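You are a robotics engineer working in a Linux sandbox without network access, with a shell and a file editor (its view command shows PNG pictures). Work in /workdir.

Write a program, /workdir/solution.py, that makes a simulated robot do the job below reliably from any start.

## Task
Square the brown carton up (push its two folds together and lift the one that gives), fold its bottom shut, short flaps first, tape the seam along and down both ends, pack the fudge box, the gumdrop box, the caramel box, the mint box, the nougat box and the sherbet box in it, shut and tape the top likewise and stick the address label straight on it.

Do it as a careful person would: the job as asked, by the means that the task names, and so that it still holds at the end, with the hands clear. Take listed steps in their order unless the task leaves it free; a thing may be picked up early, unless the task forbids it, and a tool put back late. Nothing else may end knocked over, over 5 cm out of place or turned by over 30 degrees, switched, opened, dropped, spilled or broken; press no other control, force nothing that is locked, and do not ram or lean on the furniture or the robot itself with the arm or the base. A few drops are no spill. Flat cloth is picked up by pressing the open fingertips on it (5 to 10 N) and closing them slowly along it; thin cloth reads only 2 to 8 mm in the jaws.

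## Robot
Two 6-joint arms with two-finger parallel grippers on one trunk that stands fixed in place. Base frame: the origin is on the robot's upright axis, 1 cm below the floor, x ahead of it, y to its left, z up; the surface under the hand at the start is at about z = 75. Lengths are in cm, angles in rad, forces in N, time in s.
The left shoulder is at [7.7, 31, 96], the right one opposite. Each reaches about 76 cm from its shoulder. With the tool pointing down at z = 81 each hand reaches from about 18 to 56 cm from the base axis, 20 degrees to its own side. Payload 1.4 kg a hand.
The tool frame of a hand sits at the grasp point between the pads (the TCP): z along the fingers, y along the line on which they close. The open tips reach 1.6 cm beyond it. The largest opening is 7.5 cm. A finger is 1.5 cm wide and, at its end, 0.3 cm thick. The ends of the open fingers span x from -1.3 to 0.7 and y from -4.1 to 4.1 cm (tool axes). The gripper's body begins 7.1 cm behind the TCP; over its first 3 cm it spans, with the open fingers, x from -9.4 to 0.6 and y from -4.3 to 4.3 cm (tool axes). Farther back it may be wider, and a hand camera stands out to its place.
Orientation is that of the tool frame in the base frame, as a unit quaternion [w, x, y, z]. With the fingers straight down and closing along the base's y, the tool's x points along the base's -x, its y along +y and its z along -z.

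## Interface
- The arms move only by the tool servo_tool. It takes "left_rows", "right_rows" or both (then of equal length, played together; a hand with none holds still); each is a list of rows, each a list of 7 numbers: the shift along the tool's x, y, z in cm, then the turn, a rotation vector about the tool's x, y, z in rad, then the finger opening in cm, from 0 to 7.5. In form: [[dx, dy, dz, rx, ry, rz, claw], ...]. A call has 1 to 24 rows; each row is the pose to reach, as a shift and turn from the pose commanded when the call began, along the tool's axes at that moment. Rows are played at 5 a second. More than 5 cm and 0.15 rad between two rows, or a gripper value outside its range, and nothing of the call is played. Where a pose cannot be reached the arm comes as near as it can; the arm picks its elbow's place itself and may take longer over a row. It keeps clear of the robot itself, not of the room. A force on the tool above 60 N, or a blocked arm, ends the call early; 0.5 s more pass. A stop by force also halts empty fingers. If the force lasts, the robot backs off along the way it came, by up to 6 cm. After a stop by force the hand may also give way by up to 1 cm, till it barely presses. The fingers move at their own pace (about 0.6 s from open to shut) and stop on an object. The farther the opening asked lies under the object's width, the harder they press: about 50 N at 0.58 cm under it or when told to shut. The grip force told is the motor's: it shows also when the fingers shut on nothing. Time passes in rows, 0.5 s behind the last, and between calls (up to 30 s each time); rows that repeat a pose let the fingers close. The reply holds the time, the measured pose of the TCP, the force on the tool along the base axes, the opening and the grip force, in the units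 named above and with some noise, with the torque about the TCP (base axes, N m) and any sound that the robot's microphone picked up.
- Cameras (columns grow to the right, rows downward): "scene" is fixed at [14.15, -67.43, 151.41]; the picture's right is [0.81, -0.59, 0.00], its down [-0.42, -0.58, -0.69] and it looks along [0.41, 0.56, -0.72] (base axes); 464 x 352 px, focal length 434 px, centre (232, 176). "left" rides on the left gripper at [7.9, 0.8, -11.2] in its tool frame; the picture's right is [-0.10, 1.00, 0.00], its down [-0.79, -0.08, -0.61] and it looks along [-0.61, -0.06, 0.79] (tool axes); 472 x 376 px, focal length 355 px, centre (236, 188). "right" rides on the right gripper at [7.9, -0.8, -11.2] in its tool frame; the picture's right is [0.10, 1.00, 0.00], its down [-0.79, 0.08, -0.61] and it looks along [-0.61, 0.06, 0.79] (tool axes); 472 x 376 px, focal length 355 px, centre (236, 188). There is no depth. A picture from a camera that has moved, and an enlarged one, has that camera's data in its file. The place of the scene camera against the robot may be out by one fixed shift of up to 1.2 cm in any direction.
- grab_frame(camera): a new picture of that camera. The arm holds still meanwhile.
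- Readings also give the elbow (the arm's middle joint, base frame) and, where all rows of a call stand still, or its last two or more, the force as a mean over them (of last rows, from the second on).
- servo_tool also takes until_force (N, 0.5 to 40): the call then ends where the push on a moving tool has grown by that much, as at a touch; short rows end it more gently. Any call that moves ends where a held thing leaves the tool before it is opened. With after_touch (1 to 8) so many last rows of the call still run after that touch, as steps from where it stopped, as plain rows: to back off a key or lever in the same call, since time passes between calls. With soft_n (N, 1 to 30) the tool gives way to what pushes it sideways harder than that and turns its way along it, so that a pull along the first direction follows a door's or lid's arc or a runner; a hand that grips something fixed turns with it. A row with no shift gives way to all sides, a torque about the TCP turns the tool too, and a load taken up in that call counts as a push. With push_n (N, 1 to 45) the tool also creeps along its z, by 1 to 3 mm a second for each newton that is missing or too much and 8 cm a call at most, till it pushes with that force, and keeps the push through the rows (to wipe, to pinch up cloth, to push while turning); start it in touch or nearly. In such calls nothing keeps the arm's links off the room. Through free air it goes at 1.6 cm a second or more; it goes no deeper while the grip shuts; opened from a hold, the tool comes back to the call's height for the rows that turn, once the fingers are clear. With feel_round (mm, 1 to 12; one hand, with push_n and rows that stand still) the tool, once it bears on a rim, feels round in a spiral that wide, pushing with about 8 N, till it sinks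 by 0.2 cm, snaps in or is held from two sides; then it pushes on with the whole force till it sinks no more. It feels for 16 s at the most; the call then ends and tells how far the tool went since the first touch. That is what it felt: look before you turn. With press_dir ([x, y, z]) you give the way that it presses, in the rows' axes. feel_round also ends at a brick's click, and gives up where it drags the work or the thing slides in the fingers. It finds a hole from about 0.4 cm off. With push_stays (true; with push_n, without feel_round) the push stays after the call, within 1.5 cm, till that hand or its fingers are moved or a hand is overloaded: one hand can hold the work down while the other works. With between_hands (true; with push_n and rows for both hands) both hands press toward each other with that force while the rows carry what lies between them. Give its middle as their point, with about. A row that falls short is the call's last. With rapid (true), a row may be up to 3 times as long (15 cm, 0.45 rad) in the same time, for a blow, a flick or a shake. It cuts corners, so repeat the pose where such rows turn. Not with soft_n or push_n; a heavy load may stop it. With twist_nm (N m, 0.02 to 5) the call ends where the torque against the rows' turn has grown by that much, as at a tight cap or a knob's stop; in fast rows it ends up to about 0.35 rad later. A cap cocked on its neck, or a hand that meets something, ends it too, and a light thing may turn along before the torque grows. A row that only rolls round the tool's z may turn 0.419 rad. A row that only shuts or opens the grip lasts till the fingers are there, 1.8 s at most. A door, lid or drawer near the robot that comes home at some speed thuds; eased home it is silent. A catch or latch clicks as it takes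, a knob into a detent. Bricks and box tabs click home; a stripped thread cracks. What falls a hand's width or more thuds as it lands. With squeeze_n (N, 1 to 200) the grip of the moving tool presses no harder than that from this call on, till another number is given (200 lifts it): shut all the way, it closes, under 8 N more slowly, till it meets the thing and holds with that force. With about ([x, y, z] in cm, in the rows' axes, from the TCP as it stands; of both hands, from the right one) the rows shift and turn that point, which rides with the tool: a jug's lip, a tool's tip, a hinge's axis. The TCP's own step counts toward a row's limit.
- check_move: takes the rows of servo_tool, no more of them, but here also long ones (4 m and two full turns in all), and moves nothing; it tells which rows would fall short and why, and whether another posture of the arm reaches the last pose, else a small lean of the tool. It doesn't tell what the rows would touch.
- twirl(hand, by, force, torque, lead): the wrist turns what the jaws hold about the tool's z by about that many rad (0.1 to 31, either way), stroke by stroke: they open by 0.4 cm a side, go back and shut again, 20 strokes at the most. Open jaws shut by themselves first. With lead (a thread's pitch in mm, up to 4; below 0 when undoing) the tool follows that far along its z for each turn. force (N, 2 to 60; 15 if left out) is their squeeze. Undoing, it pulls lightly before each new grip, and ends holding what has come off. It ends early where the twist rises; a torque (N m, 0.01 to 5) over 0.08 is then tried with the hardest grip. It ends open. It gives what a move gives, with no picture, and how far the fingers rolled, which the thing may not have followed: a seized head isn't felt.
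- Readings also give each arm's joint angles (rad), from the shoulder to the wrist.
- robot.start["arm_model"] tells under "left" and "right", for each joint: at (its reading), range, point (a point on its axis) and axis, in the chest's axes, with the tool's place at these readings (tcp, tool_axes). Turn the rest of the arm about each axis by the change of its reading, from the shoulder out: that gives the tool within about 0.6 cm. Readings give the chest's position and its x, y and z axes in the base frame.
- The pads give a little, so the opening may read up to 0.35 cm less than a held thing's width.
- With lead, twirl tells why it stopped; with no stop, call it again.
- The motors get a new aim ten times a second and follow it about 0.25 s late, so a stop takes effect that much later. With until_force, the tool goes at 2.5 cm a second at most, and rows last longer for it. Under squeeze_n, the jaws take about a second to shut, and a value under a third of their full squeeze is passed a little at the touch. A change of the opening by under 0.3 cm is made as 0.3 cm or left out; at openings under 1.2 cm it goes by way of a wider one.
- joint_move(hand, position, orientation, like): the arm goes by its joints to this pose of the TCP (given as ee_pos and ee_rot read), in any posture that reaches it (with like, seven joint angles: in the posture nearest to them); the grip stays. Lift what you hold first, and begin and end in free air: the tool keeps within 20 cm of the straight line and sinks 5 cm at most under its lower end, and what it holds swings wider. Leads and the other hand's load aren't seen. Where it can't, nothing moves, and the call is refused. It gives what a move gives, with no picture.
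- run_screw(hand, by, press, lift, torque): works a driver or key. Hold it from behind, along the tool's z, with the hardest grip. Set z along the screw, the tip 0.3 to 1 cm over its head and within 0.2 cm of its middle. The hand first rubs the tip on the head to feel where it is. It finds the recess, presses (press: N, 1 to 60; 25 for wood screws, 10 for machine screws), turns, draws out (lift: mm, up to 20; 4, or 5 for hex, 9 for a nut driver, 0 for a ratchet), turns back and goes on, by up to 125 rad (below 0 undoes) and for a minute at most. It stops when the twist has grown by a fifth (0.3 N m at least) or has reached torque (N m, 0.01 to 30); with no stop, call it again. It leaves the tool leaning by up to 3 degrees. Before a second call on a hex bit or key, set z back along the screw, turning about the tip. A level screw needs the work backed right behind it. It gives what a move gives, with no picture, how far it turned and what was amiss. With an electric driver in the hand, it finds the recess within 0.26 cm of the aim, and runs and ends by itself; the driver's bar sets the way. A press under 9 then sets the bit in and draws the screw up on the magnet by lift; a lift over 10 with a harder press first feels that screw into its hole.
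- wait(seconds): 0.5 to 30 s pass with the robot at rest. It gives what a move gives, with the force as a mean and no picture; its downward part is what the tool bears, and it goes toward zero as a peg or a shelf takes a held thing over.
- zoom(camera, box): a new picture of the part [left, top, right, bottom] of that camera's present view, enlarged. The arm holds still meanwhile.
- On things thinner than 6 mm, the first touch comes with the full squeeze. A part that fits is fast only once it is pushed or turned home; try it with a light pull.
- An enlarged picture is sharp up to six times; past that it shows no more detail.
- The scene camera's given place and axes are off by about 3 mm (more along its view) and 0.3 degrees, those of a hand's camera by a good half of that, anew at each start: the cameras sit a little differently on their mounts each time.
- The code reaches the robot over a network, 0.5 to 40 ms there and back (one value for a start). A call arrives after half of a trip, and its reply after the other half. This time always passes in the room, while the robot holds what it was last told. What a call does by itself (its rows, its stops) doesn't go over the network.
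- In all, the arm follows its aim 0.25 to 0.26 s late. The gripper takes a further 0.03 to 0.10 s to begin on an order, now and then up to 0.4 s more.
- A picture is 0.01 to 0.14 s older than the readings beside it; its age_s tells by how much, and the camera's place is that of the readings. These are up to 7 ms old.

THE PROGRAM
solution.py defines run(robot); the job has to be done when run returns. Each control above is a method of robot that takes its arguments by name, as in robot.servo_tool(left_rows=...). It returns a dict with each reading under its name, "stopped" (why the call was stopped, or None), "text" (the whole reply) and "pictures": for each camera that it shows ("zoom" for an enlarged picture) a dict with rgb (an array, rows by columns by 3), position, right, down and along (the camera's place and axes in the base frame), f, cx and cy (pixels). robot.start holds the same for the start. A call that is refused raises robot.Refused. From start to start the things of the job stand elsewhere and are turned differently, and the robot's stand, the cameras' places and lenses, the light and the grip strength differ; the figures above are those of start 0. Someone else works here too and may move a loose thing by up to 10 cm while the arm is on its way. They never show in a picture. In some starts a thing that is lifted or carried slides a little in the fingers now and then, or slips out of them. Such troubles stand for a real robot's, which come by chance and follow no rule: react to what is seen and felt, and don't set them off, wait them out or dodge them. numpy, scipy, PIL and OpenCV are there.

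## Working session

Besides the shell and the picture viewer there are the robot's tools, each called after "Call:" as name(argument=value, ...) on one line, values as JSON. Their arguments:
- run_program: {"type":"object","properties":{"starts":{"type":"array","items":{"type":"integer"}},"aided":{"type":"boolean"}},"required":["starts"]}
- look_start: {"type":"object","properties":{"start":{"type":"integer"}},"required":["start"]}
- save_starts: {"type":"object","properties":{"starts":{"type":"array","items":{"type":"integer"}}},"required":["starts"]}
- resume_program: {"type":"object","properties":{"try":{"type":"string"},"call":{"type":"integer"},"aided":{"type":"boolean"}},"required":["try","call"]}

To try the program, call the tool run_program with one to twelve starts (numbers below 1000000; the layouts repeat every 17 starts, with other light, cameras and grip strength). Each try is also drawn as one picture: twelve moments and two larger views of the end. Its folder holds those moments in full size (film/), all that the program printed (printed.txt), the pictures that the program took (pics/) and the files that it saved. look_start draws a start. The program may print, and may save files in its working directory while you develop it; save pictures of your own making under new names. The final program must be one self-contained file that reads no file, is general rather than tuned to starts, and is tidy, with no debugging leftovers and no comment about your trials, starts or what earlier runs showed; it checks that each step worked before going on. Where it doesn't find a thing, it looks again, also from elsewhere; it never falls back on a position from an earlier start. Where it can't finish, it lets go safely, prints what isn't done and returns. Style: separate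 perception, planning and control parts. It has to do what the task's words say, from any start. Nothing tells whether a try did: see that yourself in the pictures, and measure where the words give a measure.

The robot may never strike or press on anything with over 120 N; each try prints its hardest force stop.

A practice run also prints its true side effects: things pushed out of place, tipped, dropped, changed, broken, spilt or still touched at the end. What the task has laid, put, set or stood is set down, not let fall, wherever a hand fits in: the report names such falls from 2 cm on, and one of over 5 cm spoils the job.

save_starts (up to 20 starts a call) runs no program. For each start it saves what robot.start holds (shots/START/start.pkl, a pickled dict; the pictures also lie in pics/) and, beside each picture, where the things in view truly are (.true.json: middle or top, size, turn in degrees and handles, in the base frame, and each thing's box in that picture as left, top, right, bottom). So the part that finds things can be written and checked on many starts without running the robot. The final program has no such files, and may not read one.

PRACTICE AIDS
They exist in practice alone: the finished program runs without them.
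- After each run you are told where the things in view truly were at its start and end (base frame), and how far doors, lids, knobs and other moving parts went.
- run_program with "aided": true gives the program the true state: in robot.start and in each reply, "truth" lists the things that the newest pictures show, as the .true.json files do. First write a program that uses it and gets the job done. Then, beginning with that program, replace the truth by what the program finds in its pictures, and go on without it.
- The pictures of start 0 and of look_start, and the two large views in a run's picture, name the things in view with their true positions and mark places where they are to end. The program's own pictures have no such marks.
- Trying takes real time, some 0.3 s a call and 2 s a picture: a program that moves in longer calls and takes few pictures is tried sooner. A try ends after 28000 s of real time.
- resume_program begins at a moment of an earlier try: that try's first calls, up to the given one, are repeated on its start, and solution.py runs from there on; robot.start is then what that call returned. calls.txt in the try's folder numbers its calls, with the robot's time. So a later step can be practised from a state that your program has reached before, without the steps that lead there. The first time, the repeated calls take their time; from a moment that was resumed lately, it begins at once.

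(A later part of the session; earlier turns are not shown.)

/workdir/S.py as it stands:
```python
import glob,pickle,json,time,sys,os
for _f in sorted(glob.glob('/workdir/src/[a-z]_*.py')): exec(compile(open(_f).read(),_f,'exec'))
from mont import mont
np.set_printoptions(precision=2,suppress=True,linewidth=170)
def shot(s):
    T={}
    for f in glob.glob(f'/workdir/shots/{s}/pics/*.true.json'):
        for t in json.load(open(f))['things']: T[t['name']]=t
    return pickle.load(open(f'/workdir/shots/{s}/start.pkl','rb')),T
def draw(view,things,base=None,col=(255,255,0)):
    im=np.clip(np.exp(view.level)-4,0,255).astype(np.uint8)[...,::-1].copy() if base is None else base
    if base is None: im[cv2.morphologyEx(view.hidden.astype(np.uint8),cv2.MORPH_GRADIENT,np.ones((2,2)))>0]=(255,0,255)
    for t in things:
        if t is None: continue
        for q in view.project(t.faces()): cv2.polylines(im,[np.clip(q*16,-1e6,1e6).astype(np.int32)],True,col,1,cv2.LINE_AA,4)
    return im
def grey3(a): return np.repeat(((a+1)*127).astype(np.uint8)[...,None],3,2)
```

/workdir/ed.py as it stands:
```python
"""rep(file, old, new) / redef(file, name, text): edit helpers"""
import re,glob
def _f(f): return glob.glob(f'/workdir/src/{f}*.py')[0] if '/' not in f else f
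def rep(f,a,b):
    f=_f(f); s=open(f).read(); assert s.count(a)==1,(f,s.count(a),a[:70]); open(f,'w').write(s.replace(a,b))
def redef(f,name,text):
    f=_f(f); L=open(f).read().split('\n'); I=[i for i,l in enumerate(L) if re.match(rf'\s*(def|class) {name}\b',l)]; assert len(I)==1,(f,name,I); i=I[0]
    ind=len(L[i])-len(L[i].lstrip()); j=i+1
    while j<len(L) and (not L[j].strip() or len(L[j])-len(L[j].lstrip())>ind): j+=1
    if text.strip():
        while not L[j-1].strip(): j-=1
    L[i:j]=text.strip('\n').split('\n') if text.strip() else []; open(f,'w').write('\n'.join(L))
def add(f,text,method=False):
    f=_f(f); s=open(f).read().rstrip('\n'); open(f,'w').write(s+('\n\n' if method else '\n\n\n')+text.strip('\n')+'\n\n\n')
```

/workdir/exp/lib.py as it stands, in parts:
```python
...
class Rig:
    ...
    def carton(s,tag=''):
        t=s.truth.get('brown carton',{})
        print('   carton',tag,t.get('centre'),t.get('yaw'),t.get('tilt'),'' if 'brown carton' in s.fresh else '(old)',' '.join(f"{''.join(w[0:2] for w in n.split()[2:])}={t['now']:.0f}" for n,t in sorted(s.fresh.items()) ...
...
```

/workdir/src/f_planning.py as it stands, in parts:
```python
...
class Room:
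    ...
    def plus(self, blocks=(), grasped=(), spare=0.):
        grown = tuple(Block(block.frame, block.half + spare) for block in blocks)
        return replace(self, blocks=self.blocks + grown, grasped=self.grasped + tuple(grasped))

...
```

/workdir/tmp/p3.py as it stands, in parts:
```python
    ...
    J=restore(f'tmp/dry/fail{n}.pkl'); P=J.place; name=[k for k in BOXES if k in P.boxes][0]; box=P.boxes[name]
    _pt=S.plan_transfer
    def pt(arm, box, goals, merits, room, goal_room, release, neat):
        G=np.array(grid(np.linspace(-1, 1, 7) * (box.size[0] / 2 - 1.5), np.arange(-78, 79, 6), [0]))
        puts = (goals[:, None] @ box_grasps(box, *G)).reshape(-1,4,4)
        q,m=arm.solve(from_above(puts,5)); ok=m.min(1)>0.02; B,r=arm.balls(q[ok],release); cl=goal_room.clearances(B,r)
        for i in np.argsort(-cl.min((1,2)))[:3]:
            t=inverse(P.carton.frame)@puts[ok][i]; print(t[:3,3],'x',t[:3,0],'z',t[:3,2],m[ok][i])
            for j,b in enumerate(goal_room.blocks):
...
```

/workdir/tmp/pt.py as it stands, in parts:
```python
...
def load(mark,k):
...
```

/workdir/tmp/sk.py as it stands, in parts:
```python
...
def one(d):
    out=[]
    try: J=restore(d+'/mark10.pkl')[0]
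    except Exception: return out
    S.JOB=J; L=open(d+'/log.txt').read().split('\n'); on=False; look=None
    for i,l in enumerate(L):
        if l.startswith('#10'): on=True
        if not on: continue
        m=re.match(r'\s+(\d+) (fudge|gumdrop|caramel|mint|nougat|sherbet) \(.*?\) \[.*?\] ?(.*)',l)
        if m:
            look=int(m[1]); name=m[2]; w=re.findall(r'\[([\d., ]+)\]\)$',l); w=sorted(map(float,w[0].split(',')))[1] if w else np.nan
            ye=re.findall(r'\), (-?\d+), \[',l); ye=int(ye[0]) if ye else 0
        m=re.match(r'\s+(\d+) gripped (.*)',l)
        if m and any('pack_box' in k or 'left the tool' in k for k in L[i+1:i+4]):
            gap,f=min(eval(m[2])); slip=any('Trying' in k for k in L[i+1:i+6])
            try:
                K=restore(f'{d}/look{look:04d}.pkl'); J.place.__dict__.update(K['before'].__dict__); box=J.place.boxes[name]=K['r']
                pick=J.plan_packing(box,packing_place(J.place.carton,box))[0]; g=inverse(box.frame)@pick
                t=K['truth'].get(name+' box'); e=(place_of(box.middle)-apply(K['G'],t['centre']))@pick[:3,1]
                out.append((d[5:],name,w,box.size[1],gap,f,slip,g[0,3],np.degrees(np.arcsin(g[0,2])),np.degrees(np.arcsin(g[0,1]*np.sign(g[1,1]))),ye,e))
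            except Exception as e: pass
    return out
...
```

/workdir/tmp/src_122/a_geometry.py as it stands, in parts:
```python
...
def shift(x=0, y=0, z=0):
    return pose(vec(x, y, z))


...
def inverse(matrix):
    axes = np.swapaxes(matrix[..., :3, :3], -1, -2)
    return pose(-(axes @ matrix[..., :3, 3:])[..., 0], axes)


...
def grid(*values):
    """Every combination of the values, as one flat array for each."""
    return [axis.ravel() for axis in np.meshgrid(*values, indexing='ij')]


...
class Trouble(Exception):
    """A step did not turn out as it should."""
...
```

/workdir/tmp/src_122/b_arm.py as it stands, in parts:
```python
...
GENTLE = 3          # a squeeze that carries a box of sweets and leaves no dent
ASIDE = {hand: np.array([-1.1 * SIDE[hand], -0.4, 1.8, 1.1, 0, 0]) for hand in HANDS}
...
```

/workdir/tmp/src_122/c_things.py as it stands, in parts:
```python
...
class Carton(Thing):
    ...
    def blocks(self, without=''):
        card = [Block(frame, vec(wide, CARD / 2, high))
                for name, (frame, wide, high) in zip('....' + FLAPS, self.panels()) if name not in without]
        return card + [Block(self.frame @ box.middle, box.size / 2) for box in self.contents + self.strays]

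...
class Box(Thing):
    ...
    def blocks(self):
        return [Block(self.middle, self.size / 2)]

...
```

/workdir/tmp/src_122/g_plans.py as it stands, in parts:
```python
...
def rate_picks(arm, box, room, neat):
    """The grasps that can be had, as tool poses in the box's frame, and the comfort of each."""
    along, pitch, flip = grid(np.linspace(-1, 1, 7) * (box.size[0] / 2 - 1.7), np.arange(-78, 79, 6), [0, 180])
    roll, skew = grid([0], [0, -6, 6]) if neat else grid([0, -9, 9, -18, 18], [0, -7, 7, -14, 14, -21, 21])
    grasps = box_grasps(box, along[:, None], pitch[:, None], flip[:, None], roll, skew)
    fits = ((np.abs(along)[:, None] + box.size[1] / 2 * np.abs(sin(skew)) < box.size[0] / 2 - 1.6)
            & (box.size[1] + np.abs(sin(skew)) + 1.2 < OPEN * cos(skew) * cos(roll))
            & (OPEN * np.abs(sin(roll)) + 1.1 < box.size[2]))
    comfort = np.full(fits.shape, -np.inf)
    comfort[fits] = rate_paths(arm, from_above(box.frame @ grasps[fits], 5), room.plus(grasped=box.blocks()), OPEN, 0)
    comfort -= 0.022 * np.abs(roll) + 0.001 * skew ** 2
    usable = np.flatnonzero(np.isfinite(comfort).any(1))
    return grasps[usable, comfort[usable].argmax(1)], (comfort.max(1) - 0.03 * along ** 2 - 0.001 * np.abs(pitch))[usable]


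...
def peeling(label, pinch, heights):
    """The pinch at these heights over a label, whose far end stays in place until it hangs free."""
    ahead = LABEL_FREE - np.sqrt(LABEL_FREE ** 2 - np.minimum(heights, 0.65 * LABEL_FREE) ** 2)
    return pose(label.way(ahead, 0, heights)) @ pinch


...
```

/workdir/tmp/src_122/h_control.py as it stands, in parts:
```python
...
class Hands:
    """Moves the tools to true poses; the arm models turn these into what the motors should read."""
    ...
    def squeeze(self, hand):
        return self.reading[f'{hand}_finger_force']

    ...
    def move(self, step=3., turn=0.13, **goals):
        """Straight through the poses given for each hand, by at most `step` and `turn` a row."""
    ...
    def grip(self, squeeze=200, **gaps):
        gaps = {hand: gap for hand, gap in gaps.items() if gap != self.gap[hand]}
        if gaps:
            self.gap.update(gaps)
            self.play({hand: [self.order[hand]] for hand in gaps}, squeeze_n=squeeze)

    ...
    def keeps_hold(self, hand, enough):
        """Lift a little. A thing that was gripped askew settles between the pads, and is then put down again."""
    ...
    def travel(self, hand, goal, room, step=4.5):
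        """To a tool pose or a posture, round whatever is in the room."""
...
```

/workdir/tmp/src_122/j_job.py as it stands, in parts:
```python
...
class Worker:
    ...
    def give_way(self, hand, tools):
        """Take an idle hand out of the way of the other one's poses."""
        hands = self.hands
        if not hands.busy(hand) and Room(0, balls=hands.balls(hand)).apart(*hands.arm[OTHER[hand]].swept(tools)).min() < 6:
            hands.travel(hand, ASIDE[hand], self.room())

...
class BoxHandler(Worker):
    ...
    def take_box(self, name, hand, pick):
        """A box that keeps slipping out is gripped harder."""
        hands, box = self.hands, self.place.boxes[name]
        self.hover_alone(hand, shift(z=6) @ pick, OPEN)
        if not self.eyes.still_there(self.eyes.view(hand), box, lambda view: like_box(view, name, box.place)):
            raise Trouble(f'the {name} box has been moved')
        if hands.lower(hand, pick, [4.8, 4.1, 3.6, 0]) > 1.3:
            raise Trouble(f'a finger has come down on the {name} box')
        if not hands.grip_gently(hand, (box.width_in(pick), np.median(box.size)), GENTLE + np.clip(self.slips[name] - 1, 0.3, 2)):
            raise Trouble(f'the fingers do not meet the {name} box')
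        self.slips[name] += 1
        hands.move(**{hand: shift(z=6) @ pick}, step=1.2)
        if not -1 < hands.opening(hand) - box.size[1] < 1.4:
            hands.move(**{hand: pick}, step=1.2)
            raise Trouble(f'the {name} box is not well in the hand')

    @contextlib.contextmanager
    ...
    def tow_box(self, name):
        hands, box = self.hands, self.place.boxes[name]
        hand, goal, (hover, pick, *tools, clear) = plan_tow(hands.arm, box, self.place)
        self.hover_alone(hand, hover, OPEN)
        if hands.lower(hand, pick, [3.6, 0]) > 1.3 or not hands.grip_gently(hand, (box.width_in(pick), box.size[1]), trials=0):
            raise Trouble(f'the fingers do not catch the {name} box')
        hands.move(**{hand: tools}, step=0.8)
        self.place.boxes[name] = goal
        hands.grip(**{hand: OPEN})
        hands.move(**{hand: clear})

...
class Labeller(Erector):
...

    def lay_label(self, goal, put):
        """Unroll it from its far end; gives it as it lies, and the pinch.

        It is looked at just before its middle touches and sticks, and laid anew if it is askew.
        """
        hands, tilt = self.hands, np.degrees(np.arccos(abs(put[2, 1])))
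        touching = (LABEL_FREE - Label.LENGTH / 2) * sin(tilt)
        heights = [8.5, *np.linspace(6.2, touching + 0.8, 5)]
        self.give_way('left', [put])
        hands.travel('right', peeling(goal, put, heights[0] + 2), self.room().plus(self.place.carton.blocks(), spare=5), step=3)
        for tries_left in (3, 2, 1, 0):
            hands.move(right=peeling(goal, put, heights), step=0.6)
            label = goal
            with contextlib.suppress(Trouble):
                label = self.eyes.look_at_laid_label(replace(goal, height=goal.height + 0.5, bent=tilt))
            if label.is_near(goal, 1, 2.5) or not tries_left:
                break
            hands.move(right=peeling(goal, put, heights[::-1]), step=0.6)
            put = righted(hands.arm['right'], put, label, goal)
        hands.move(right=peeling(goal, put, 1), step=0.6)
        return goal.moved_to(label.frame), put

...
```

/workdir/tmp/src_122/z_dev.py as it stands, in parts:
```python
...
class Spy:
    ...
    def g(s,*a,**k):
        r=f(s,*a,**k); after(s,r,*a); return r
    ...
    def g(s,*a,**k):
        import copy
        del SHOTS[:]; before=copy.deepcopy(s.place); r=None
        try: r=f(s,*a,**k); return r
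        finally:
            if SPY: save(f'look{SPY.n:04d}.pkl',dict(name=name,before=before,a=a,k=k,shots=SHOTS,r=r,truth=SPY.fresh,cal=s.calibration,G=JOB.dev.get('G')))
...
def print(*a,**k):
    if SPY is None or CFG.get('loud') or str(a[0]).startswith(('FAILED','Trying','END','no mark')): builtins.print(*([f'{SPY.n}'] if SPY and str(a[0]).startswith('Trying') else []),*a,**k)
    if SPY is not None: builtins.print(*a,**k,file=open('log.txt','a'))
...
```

```bash
cd /workdir && export PYTHONPATH=$PYTHONPATH:.:tmp OMP_NUM_THREADS=1 OPENBLAS_NUM_THREADS=1; cp tmp/sk.pkl tmp/sk0.pkl; python - <<'E'
from ed import *
rep('g_',"roll, skew = grid([0], [0, -6, 6]) if neat else","roll, skew = grid([0], [0]) if neat else")
rep('g_',"    comfort -= 0.022 * np.abs(roll) + 0.001 * skew ** 2\n","    comfort = np.minimum(comfort, np.where(skew == 0, np.inf, 0.16)) - 0.022 * np.abs(roll) - 0.001 * skew ** 2\n")
rep('g_','''"""The grasps that can be had, as tool poses in the box's frame, and the comfort of each."""
    along, pitch, flip = grid(np.linspace''','''"""The grasps that can be had, as tool poses in the box's frame, and the comfort of each.

    A box that is gripped askew may work loose, so `neat` allows only square grasps.
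    """
    along, pitch, flip = grid(np.linspace''')
E
sed -i 's/,ye,e))$/,ye,e,J.hands.arm["left"].solve(pick)[1]))/; s/except Exception as e: pass/except NoWay as e: print(d,look,name,e,box.place.round(),round(box.yaw))\n            except Exception as e: pass/' tmp/sk.py; timeout 500 python tmp/sk.py; python - <<'E'
import pickle,numpy as np
R=pickle.load(open('/workdir/tmp/sk.pkl','rb')); A=np.array([r[2:] for r in R],float); w,we,gap,f,slip,along,pitch,skew,ye,e,mg=A.T
print(len(R),np.percentile(mg,[0,1,2,5,10,25,50]).round(2),np.percentile(abs(along),[50,75,90,95,100]).round(1),np.percentile(abs(pitch),[50,75,90,95,100]).round(1))
E
./show free_spots rate_hands
```

```text
runs/119_start190 786 sherbet there is no way to move the box [57. 49. 75.] 98
404 [0.03 0.05 0.12 0.21 0.32 0.52 0.83] [0.5 0.5 1.  1.2 2. ] [36. 42. 42. 42. 48.]
# g_plans.py
def free_spots(arm, box, place, busy, room):
    """Frames that are clear of the busy ground, and where the hand can take the box again in this room; with their merits.

    Best are those that allow the pitches needed for packing, and then the outermost, as they leave space for more boxes.
    """
    x, y, turn = grid(np.arange(20, 66, 1.5), np.arange(14, 66, 1.5), np.arange(-90, 90, 22.5))
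    boxes = replace(box, x=x, y=y, table=place.table, yaw=bearing([x - 6, y - 30]) + turn)
    space = distance_to(place.things(box), boxes.patch((-4, 4), (-4, 4), 4)).min(1)
    apart, inside, reach = cdist(boxes.place, busy).min(1) - 4.5, place.inside_edges(boxes.place), np.hypot(x - 6, y - 30)
    merit = (0.08 * np.minimum(space, 2) + 0.005 * np.minimum(apart, 22) + 0.03 * np.minimum(inside, 5)
             - 0.015 * np.abs(reach - np.clip(reach, 27, 47)) - 0.4 * sin(turn) ** 2)
    free = np.flatnonzero((space > 0.7) & (apart > 0) & (inside > 3.5))
    picks = boxes.frame[free, None] @ box_grasps(box, 0, *grid([-18, -36, 6, -48], [0, 180]))
    possible = rate_paths(arm, from_above(picks.reshape(-1, 4, 4), 5), room, OPEN, 0).reshape(-1, 4, 2).max(2) > 0.1
    merit[free] += 0.2 * possible[:, :2].sum(1)
    free = free[possible.any(1)]
    best = free[np.argsort(-merit[free])[:200:1 + (len(free) > 100)]]
    return np.concatenate([boxes.frame[best], boxes.frame[best] @ rot_z(180)]), np.tile(merit[best], 2)
# g_plans.py
def rate_hands(arms, box, place, room):
    """How easily each hand takes the box. The right one can only pass it on, by way of the flat carton's top."""
    relay = place.carton.lying and box.table < place.table + CARD
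    return {hand: rate_picks(arms[hand], box, room, False)[1].max(initial=-1) - 0.25 * (hand == 'right') for hand in HANDS[:1 + relay]}
```

```bash
cd /workdir && export PYTHONPATH=$PYTHONPATH:.:tmp OMP_NUM_THREADS=1 OPENBLAS_NUM_THREADS=1; sed -n 1,232p src/h_control.py | sed -n '1,30p;120,232p' | cut -c1-200; cat tmp/t2.py
```

```text
# =============================================================================================
# Control: driving the two arms
# =============================================================================================

@contextlib.contextmanager
def heedless_of_slips():
    """The robot stops a move when a thing that was between both pads comes free. Here that is no trouble."""
    try:
        yield
    except Trouble as trouble:
        if 'left the tool' not in str(trouble):
            raise


class Hands:
    """Moves the tools to true poses; the arm models turn these into what the motors should read."""

    def __init__(self, robot):
        self.robot = robot
        self.reading = dict(robot.start)
        self.ideal = {hand: Arm(hand) for hand in HANDS}
        self.arm = dict(self.ideal)
        self.order = {hand: self.read_pose(hand) for hand in HANDS}
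        self.sent = dict(self.order)
        self.sense = dict.fromkeys(HANDS, np.zeros(6))
        self.gap = dict.fromkeys(HANDS, OPEN)
        self.load = dict.fromkeys(HANDS)
        self.pinching = dict.fromkeys(HANDS, False)
        self.holding_down = dict.fromkeys(HANDS, False)
        self.adrift = set()
        self.sent.update({hand: aims[hand][-1] for hand in aims})
        if reply['stopped']:
            for hand in aims:
                self.count_from(hand, self.read_pose(hand))
            raise Trouble(f'a move was cut short ({reply["stopped"]})')

    def count_from(self, hand, order):
        self.order[hand], self.sent[hand], self.sense[hand] = order, order, np.zeros(6)

    def aim_anew(self, hand, order):
        """After a stop or a shortfall, the pose from which the robot counts its rows is not known. This sets it."""
        x, y, z, w = Rotation.from_matrix(order[:3, :3]).as_quat().tolist()
        self.count_from(hand, self.read_pose(hand))
        with contextlib.suppress(Trouble):
            if not self.call('joint_move', hand=hand, position=place_of(order).tolist(), orientation=[w, x, y, z])['stopped']:
                self.count_from(hand, order)
                self.adrift.remove(hand)

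    def rows(self, hand, aims, gaps):
        start = self.sent[hand]
        return [[*apply(inverse(start), place_of(aim)).round(4).tolist(), *turn_between(start, aim).round(6).tolist(), float(gap)]
                for aim, gap in zip(aims, gaps or itertools.repeat(self.gap[hand]))]

    def grip(self, squeeze=200, **gaps):
        gaps = {hand: gap for hand, gap in gaps.items() if gap != self.gap[hand]}
        if gaps:
            self.gap.update(gaps)
            self.play({hand: [self.order[hand]] for hand in gaps}, squeeze_n=squeeze)

    def grip_gently(self, hand, widths, enough=GENTLE + 0.3, trials=3):
        """Take hold of thin card whose width is in about this range; gives whether the fingers met it."""
        start = min(OPEN - 0.4, max(widths) + 0.8)
        for trial in range(trials + 1):
            start = self.close_on_card(hand, start, min(widths) - 0.6, enough)
            if not start:
                return False
            if trial == trials or self.keeps_hold(hand, enough - 0.7):
                self.grip(max(GENTLE, self.squeeze(hand) - 3), **{hand: 0})
                return True

    def close_on_card(self, hand, start, least, enough):
        """The jaws close by steps of 0.3 cm, and a whole step into the card would crush it.

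        So single steps are taken from ever narrower openings, till one squeezes enough. Gives where that step began.
        """
        while start > least:
            self.gap[hand] = start
            with heedless_of_slips():
                self.send({hand: [self.sent[hand]] * 2}, gaps=[start + 0.4, start])
            before = self.opening(hand)
            start = min(start, before + 0.02)
            with heedless_of_slips():
                self.grip(**{hand: before - 0.21})
            if self.squeeze(hand) > enough:
                return start
            stepped = before - self.opening(hand) > 0.06
            start -= np.clip(stepped * (enough + 0.7 - self.squeeze(hand)) / 38, 0.03, 0.1)
        return None

    def keeps_hold(self, hand, enough):
        """Lift a little. A thing that was gripped askew settles between the pads, and is then put down again."""
        order = self.order[hand]
        with heedless_of_slips():
            self.play({hand: list(shift(z=[0.6, 1.2, 1.8, 1.8]) @ order)})
            if self.squeeze(hand) > enough:
                return True
        with heedless_of_slips():
            self.play({hand: [order] * 2})
        return False

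    def pinch(self, hand):
        self.pinching[hand] = True
        self.grip(**{hand: 0})

    def unpinch(self, hand, clear):
        self.grip(**{hand: PINCH_GAP})
        self.pinching[hand] = False
        self.move(**{hand: clear}, step=2)

    def draw_back(self, hand, distance, way=None):
        """Along the fingers or the given way, as far as the arm can."""
        tool = self.tool(hand)
        tools = pose(np.outer(np.linspace(0, distance, 9), -tool[:3, 2] if way is None else unit(way))) @ tool
        self.move(**{hand: tools[max(0, np.cumprod(self.arm[hand].solve(tools)[1] > -0.02).sum() - 1)]}, step=2)

    def travel(self, hand, goal, room, step=4.5):
        """To a tool pose or a posture, round whatever is in the room."""
        arm = self.arm[hand]
        if goal.ndim == 2:
            goal, margin = arm.solve(goal)
            if margin < -0.03:
                raise Trouble(f'a goal is out of the {hand} arm\'s reach')
        if hand in self.adrift:
            self.aim_anew(hand, self.read_pose(hand))
        start, goal = np.clip([self.ordered_joints(hand), goal], *JOINT_RANGE)
        if np.abs(goal - start).max() < 0.003:
            return
        room = replace(room, balls=self.balls(OTHER[hand]))
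        poses = self.ideal[hand].tool(plan_route(arm, start, goal, room, self.opening(hand), self.load[hand]))
        path = [poses[0]]
        for before, after in zip(poses, poses[1:]):
            if norm(place_of(after) - place_of(path[-1])) > step or norm(turn_between(path[-1], after)) > 0.032 * step:
                path.append(before)
        self.play({hand: path[1:] + [poses[-1]]})
        miss = norm(place_of(poses[-1] - self.read_pose(hand)))
        if miss > 2.5 and self.load[hand] is None:
            self.adrift.add(hand)
        if hand in self.adrift:
            if miss > 4:
                raise Trouble(f'the {hand} arm fell short of its goal')
            self.aim_anew(hand, poses[-1])


from dry import *
_mb=BoxHandler.move_box; _nb=BoxHandler.nudge_box; _pn=S.plan_nudge
def mb(s,n,h,*a):
    b=s.place.boxes[n]; c=rate_picks(s.hands.arm[h],b,s.room_round(b),False)[1].max(initial=-9); _mb(s,n,h,*a); OUT.append(f'{n[0]}{h[0]}'+('' if s.place.carton.lying else '*')+(f' {f(b)} {c:.2f}' if c<.1 or h=='right' else f'{len(OUT)}'))
def pn(a,b,p):
    r=_pn(a,b,p); OUT.append(f'NUDGE {r[0][0]} {f(b)}>{f(r[1])}'); return r
_pd=S.plan_drag
def pd(a,b,p):
    try: r=_pd(a,b,p)
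    except NoWay: OUT.append(f'nodrag {f(b)}'); raise
    t=r[2][1]; OUT.append(f'DRAG {r[0][0]} {f(b)}>{f(r[1])} q{tip_grip(t,-UP):.2f} {np.round(-t[2,:3],2)}'); return r
S.plan_drag=pd
BoxHandler.move_box=mb; S.plan_nudge=pn
_st=Job.steps; Job.steps=lambda s:_st(s)[:int(os.environ.get('N',17))]
if __name__=='__main__':
    for o in Pool(2).imap(one,[int(a) for a in sys.argv[1:]] or range(17)): print(o,flush=True)
```

```bash
cd /workdir && export PYTHONPATH=$PYTHONPATH:.:tmp OMP_NUM_THREADS=1 OPENBLAS_NUM_THREADS=1; python - <<'E'
from ed import *
rep('h_','''            if not start:
                return False
            if trial == trials or self.keeps_hold(hand, enough - 0.7):
                self.grip(max(GENTLE, self.squeeze(hand) - 3), **{hand: 0})
                return True
''','''            if not start or trial == trials or self.keeps_hold(hand, enough - 0.7):
                return bool(start)

    def limit_squeeze(self, hand):
        """From now on the jaws give way rather than press much harder than they do."""
        self.grip(max(GENTLE, self.squeeze(hand) - 3), **{hand: 0})
''')
rep('j_','''        hands.move(**{hand: shift(z=6) @ pick}, step=1.2)
        if not -1 <''','''        hands.move(**{hand: shift(z=6) @ pick}, step=1.2)
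        if hands.squeeze(hand) < GENTLE / 2:
            raise Trouble(f'the {name} box has slipped out')
        hands.limit_squeeze(hand)
        if not -1 <''')
rep('j_','''            raise Trouble(f'the fingers do not catch the {name} box')
''','''            raise Trouble(f'the fingers do not catch the {name} box')
        hands.limit_squeeze(hand)
''')
rep('j_','''        self.give_way('left', [put])
        hands.travel('right', peeling(goal, put, heights[0] + 2), self.room().plus(self.place.carton.blocks(), spare=5), step=3)
''','''        self.bring_label(peeling(goal, put, [heights[0] + 2, *heights, 0]))
''')
rep('j_','''    def lay_label(self, goal, put):''','''    def bring_label(self, tools):
        """To the first of these poses. It would cling to an opened finger, so it stays pinched even after trouble."""
        room = self.room().plus(self.place.carton.blocks(), spare=5)
        try:
            self.give_way('left', tools)
            self.hands.travel('right', tools[0], room, step=3)
        except Trouble:
            self.hands.travel('left', ASIDE['left'], self.room())
            self.hands.travel('right', tools[0], room, step=3)

    def lay_label(self, goal, put):''')
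E
cat >> tmp/dry_more.py <<'E'
Hands.squeeze=lambda s,h:4.
Hands.limit_squeeze=lambda s,h:None
E
python - <<'E'
s=open('/workdir/tmp/t2.py').read()
s=s.replace("_pd=S.plan_drag","""_pt=S.plan_transfer
def pt(a,b,*r,**k):
    o=_pt(a,b,*r,**k); g=inverse(b.frame)@o[1]; sk=np.degrees(np.arccos(min(1,abs(g[1,1]))))
    if sk>1 or abs(g[0,3])>1.5: OUT.append(f'sk{sk:.0f}/a{g[0,3]:.1f}/p{np.degrees(np.arcsin(g[0,2])):.0f}')
    return o
S.plan_transfer=pt
_pd=S.plan_drag""")
open('/workdir/tmp/t2.py','w').write(s)
E
./show peeling; time N=3 timeout 400 python tmp/t2.py | cut -c1-420
```

```text
# g_plans.py
def peeling(label, pinch, heights):
    """The pinch at these heights over a label, whose far end stays in place until it hangs free."""
    ahead = LABEL_FREE - np.sqrt(LABEL_FREE ** 2 - np.minimum(heights, 0.65 * LABEL_FREE) ** 2)
    return pose(label.way(ahead, 0, heights)) @ pinch
0 (45,-16,-48) 4s real; fl1; ml2; cl3; DRAG r (74,-3,108)>(51,11,108) q0.09 [-0.01  0.82  0.57]; nl5
1 (45,-14,-46) 4s real; ml1; DRAG l (66,-2,80)>(66,13,80) q0.20 [0.06 0.71 0.7 ]; DRAG l (66,13,80)>(64,14,80) q0.35 [0.05 0.58 0.81]; sk11/a0.5/p-41; nl (61,13,80) -0.17; DRAG l (75,10,20)>(58,13,20) q0.10 [ 0.06 -0.81  0.58]; sl (58,13,20) 0.01; gl (65,25,-60) 0.04
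2 (40,-5,-41) 5s real; DRAG l (20,23,-28)>(37,30,-28) q0.11 [-0.4   0.07  0.91]; fl2; gl3; sl4; ml5; cl6
3 (42,-6,-41) 3s real; gl1; fl2
4 (42,-6,-40) 5s real; fl1; ml2; gl3; sl4; nl5; DRAG l (63,-11,-1)>(59,10,-1) q0.10 [0.27 0.72 0.64]; cl7
5 (42,-6,-41) 6s real; fl1; ml2; nl3; DRAG l (64,27,78)>(46,17,78) q0.57 [ 0.05 -0.38  0.92]; sl5
6 (42,-6,-39) 4s real; gl1; fl2; cl3; nl4; DRAG l (63,20,94)>(43,16,94) q0.52 [0.03 0.43 0.9 ]; ml6
7 (42,-6,-40) 5s real; DRAG l (23,6,111)>(31,3,111) q0.72 [0.04 0.25 0.97]; fl2; cl3; sl4; sk7/a0.5/p-36; nl (58,13,91) 0.09; sk7/a0.5/p-48; ml (51,-12,90) 0.06
8 (42,-6,-40) 6s real; gl1; sk0/a2.2/p-36; fl3; sl4; cl5; DRAG l (59,-1,7)>(43,13,7) q0.41 [ 0.14 -0.49  0.86]; ml7; DRAG l (61,-10,-97)>(43,11,-97) q0.12 [ 0.3  -0.66  0.68]; nl9
9 (45,-11,-41) 6s real; gl1; fl2; cl3; nl4; DRAG l (71,12,33)>(46,21,33) q0.19 [ 0.21 -0.67  0.71]; ml6
10 (44,-12,-44) 5s real; gl1; fl2; ml3; DRAG l (64,18,75)>(52,8,75) q0.57 [ 0.05 -0.38  0.92]; cl5; DRAG r (71,-17,-13)>(75,4,-13) q0.01 [-0.01  0.89  0.46]; sk7/a-2.2/p53; nl (75,4,-13) -0.17
11 (41,-6,-42) 5s real; fl1; gl2; nl3; ml4; sl5; DRAG l (52,-19,-5)>(52,8,-5) q0.17 [0.32 0.61 0.73]; cl7
12 (42,-6,-41) 5s real; nl1; fl2; gl3; sl4; ml5; sk0/a-1.8/p48; cl (60,-8,-70) 0.05
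13 (42,-6,-41) 6s real; gl1; cl2; ml3; DRAG l (65,12,47)>(46,19,47) q0.48 [0.02 0.47 0.88]; nl5; DRAG l (59,-8,100)>(59,13,100) q0.20 [ 0.31 -0.57  0.76]; sl7
14 (45,-12,-46) 3s real; ml1; DRAG l (69,15,86)>(63,17,86) q0.25 [ 0.19 -0.63  0.76]; sk17/a0.5/p-44; nl (63,17,86) -0.28; DRAG l (73,2,-86)>(64,18,-86) q0.08 [-0.06  0.82  0.56]; sk11/a-0.5/p46; sl (64,18,-86) -0.15
15 (41,-6,-42) 3s real; ml1; DRAG l (63,-7,12)>(54,18,12) q0.26 [0.1  0.65 0.76]; sl3
16 (43,-8,-40) 4s real; fl1; ml2; cl3; DRAG l (65,-6,70)>(58,14,70) q0.12 [0.22 0.73 0.64]; sk11/a-0.4/p23; sl (58,14,70) -0.09
real	0m40.404s
user	1m15.859s
sys	0m2.344s
```

```bash
cd /workdir && export PYTHONPATH=$PYTHONPATH:.:tmp OMP_NUM_THREADS=1 OPENBLAS_NUM_THREADS=1; timeout 200 python dry.py 3 7 | cut -c1-250; ./build
```

```text
3 (42,-6,-41) 17s real; ~there is no way to bring the label onto the carton
7 (42,-6,-40) 19s real; ~there is no way to bring the label onto the carton
```

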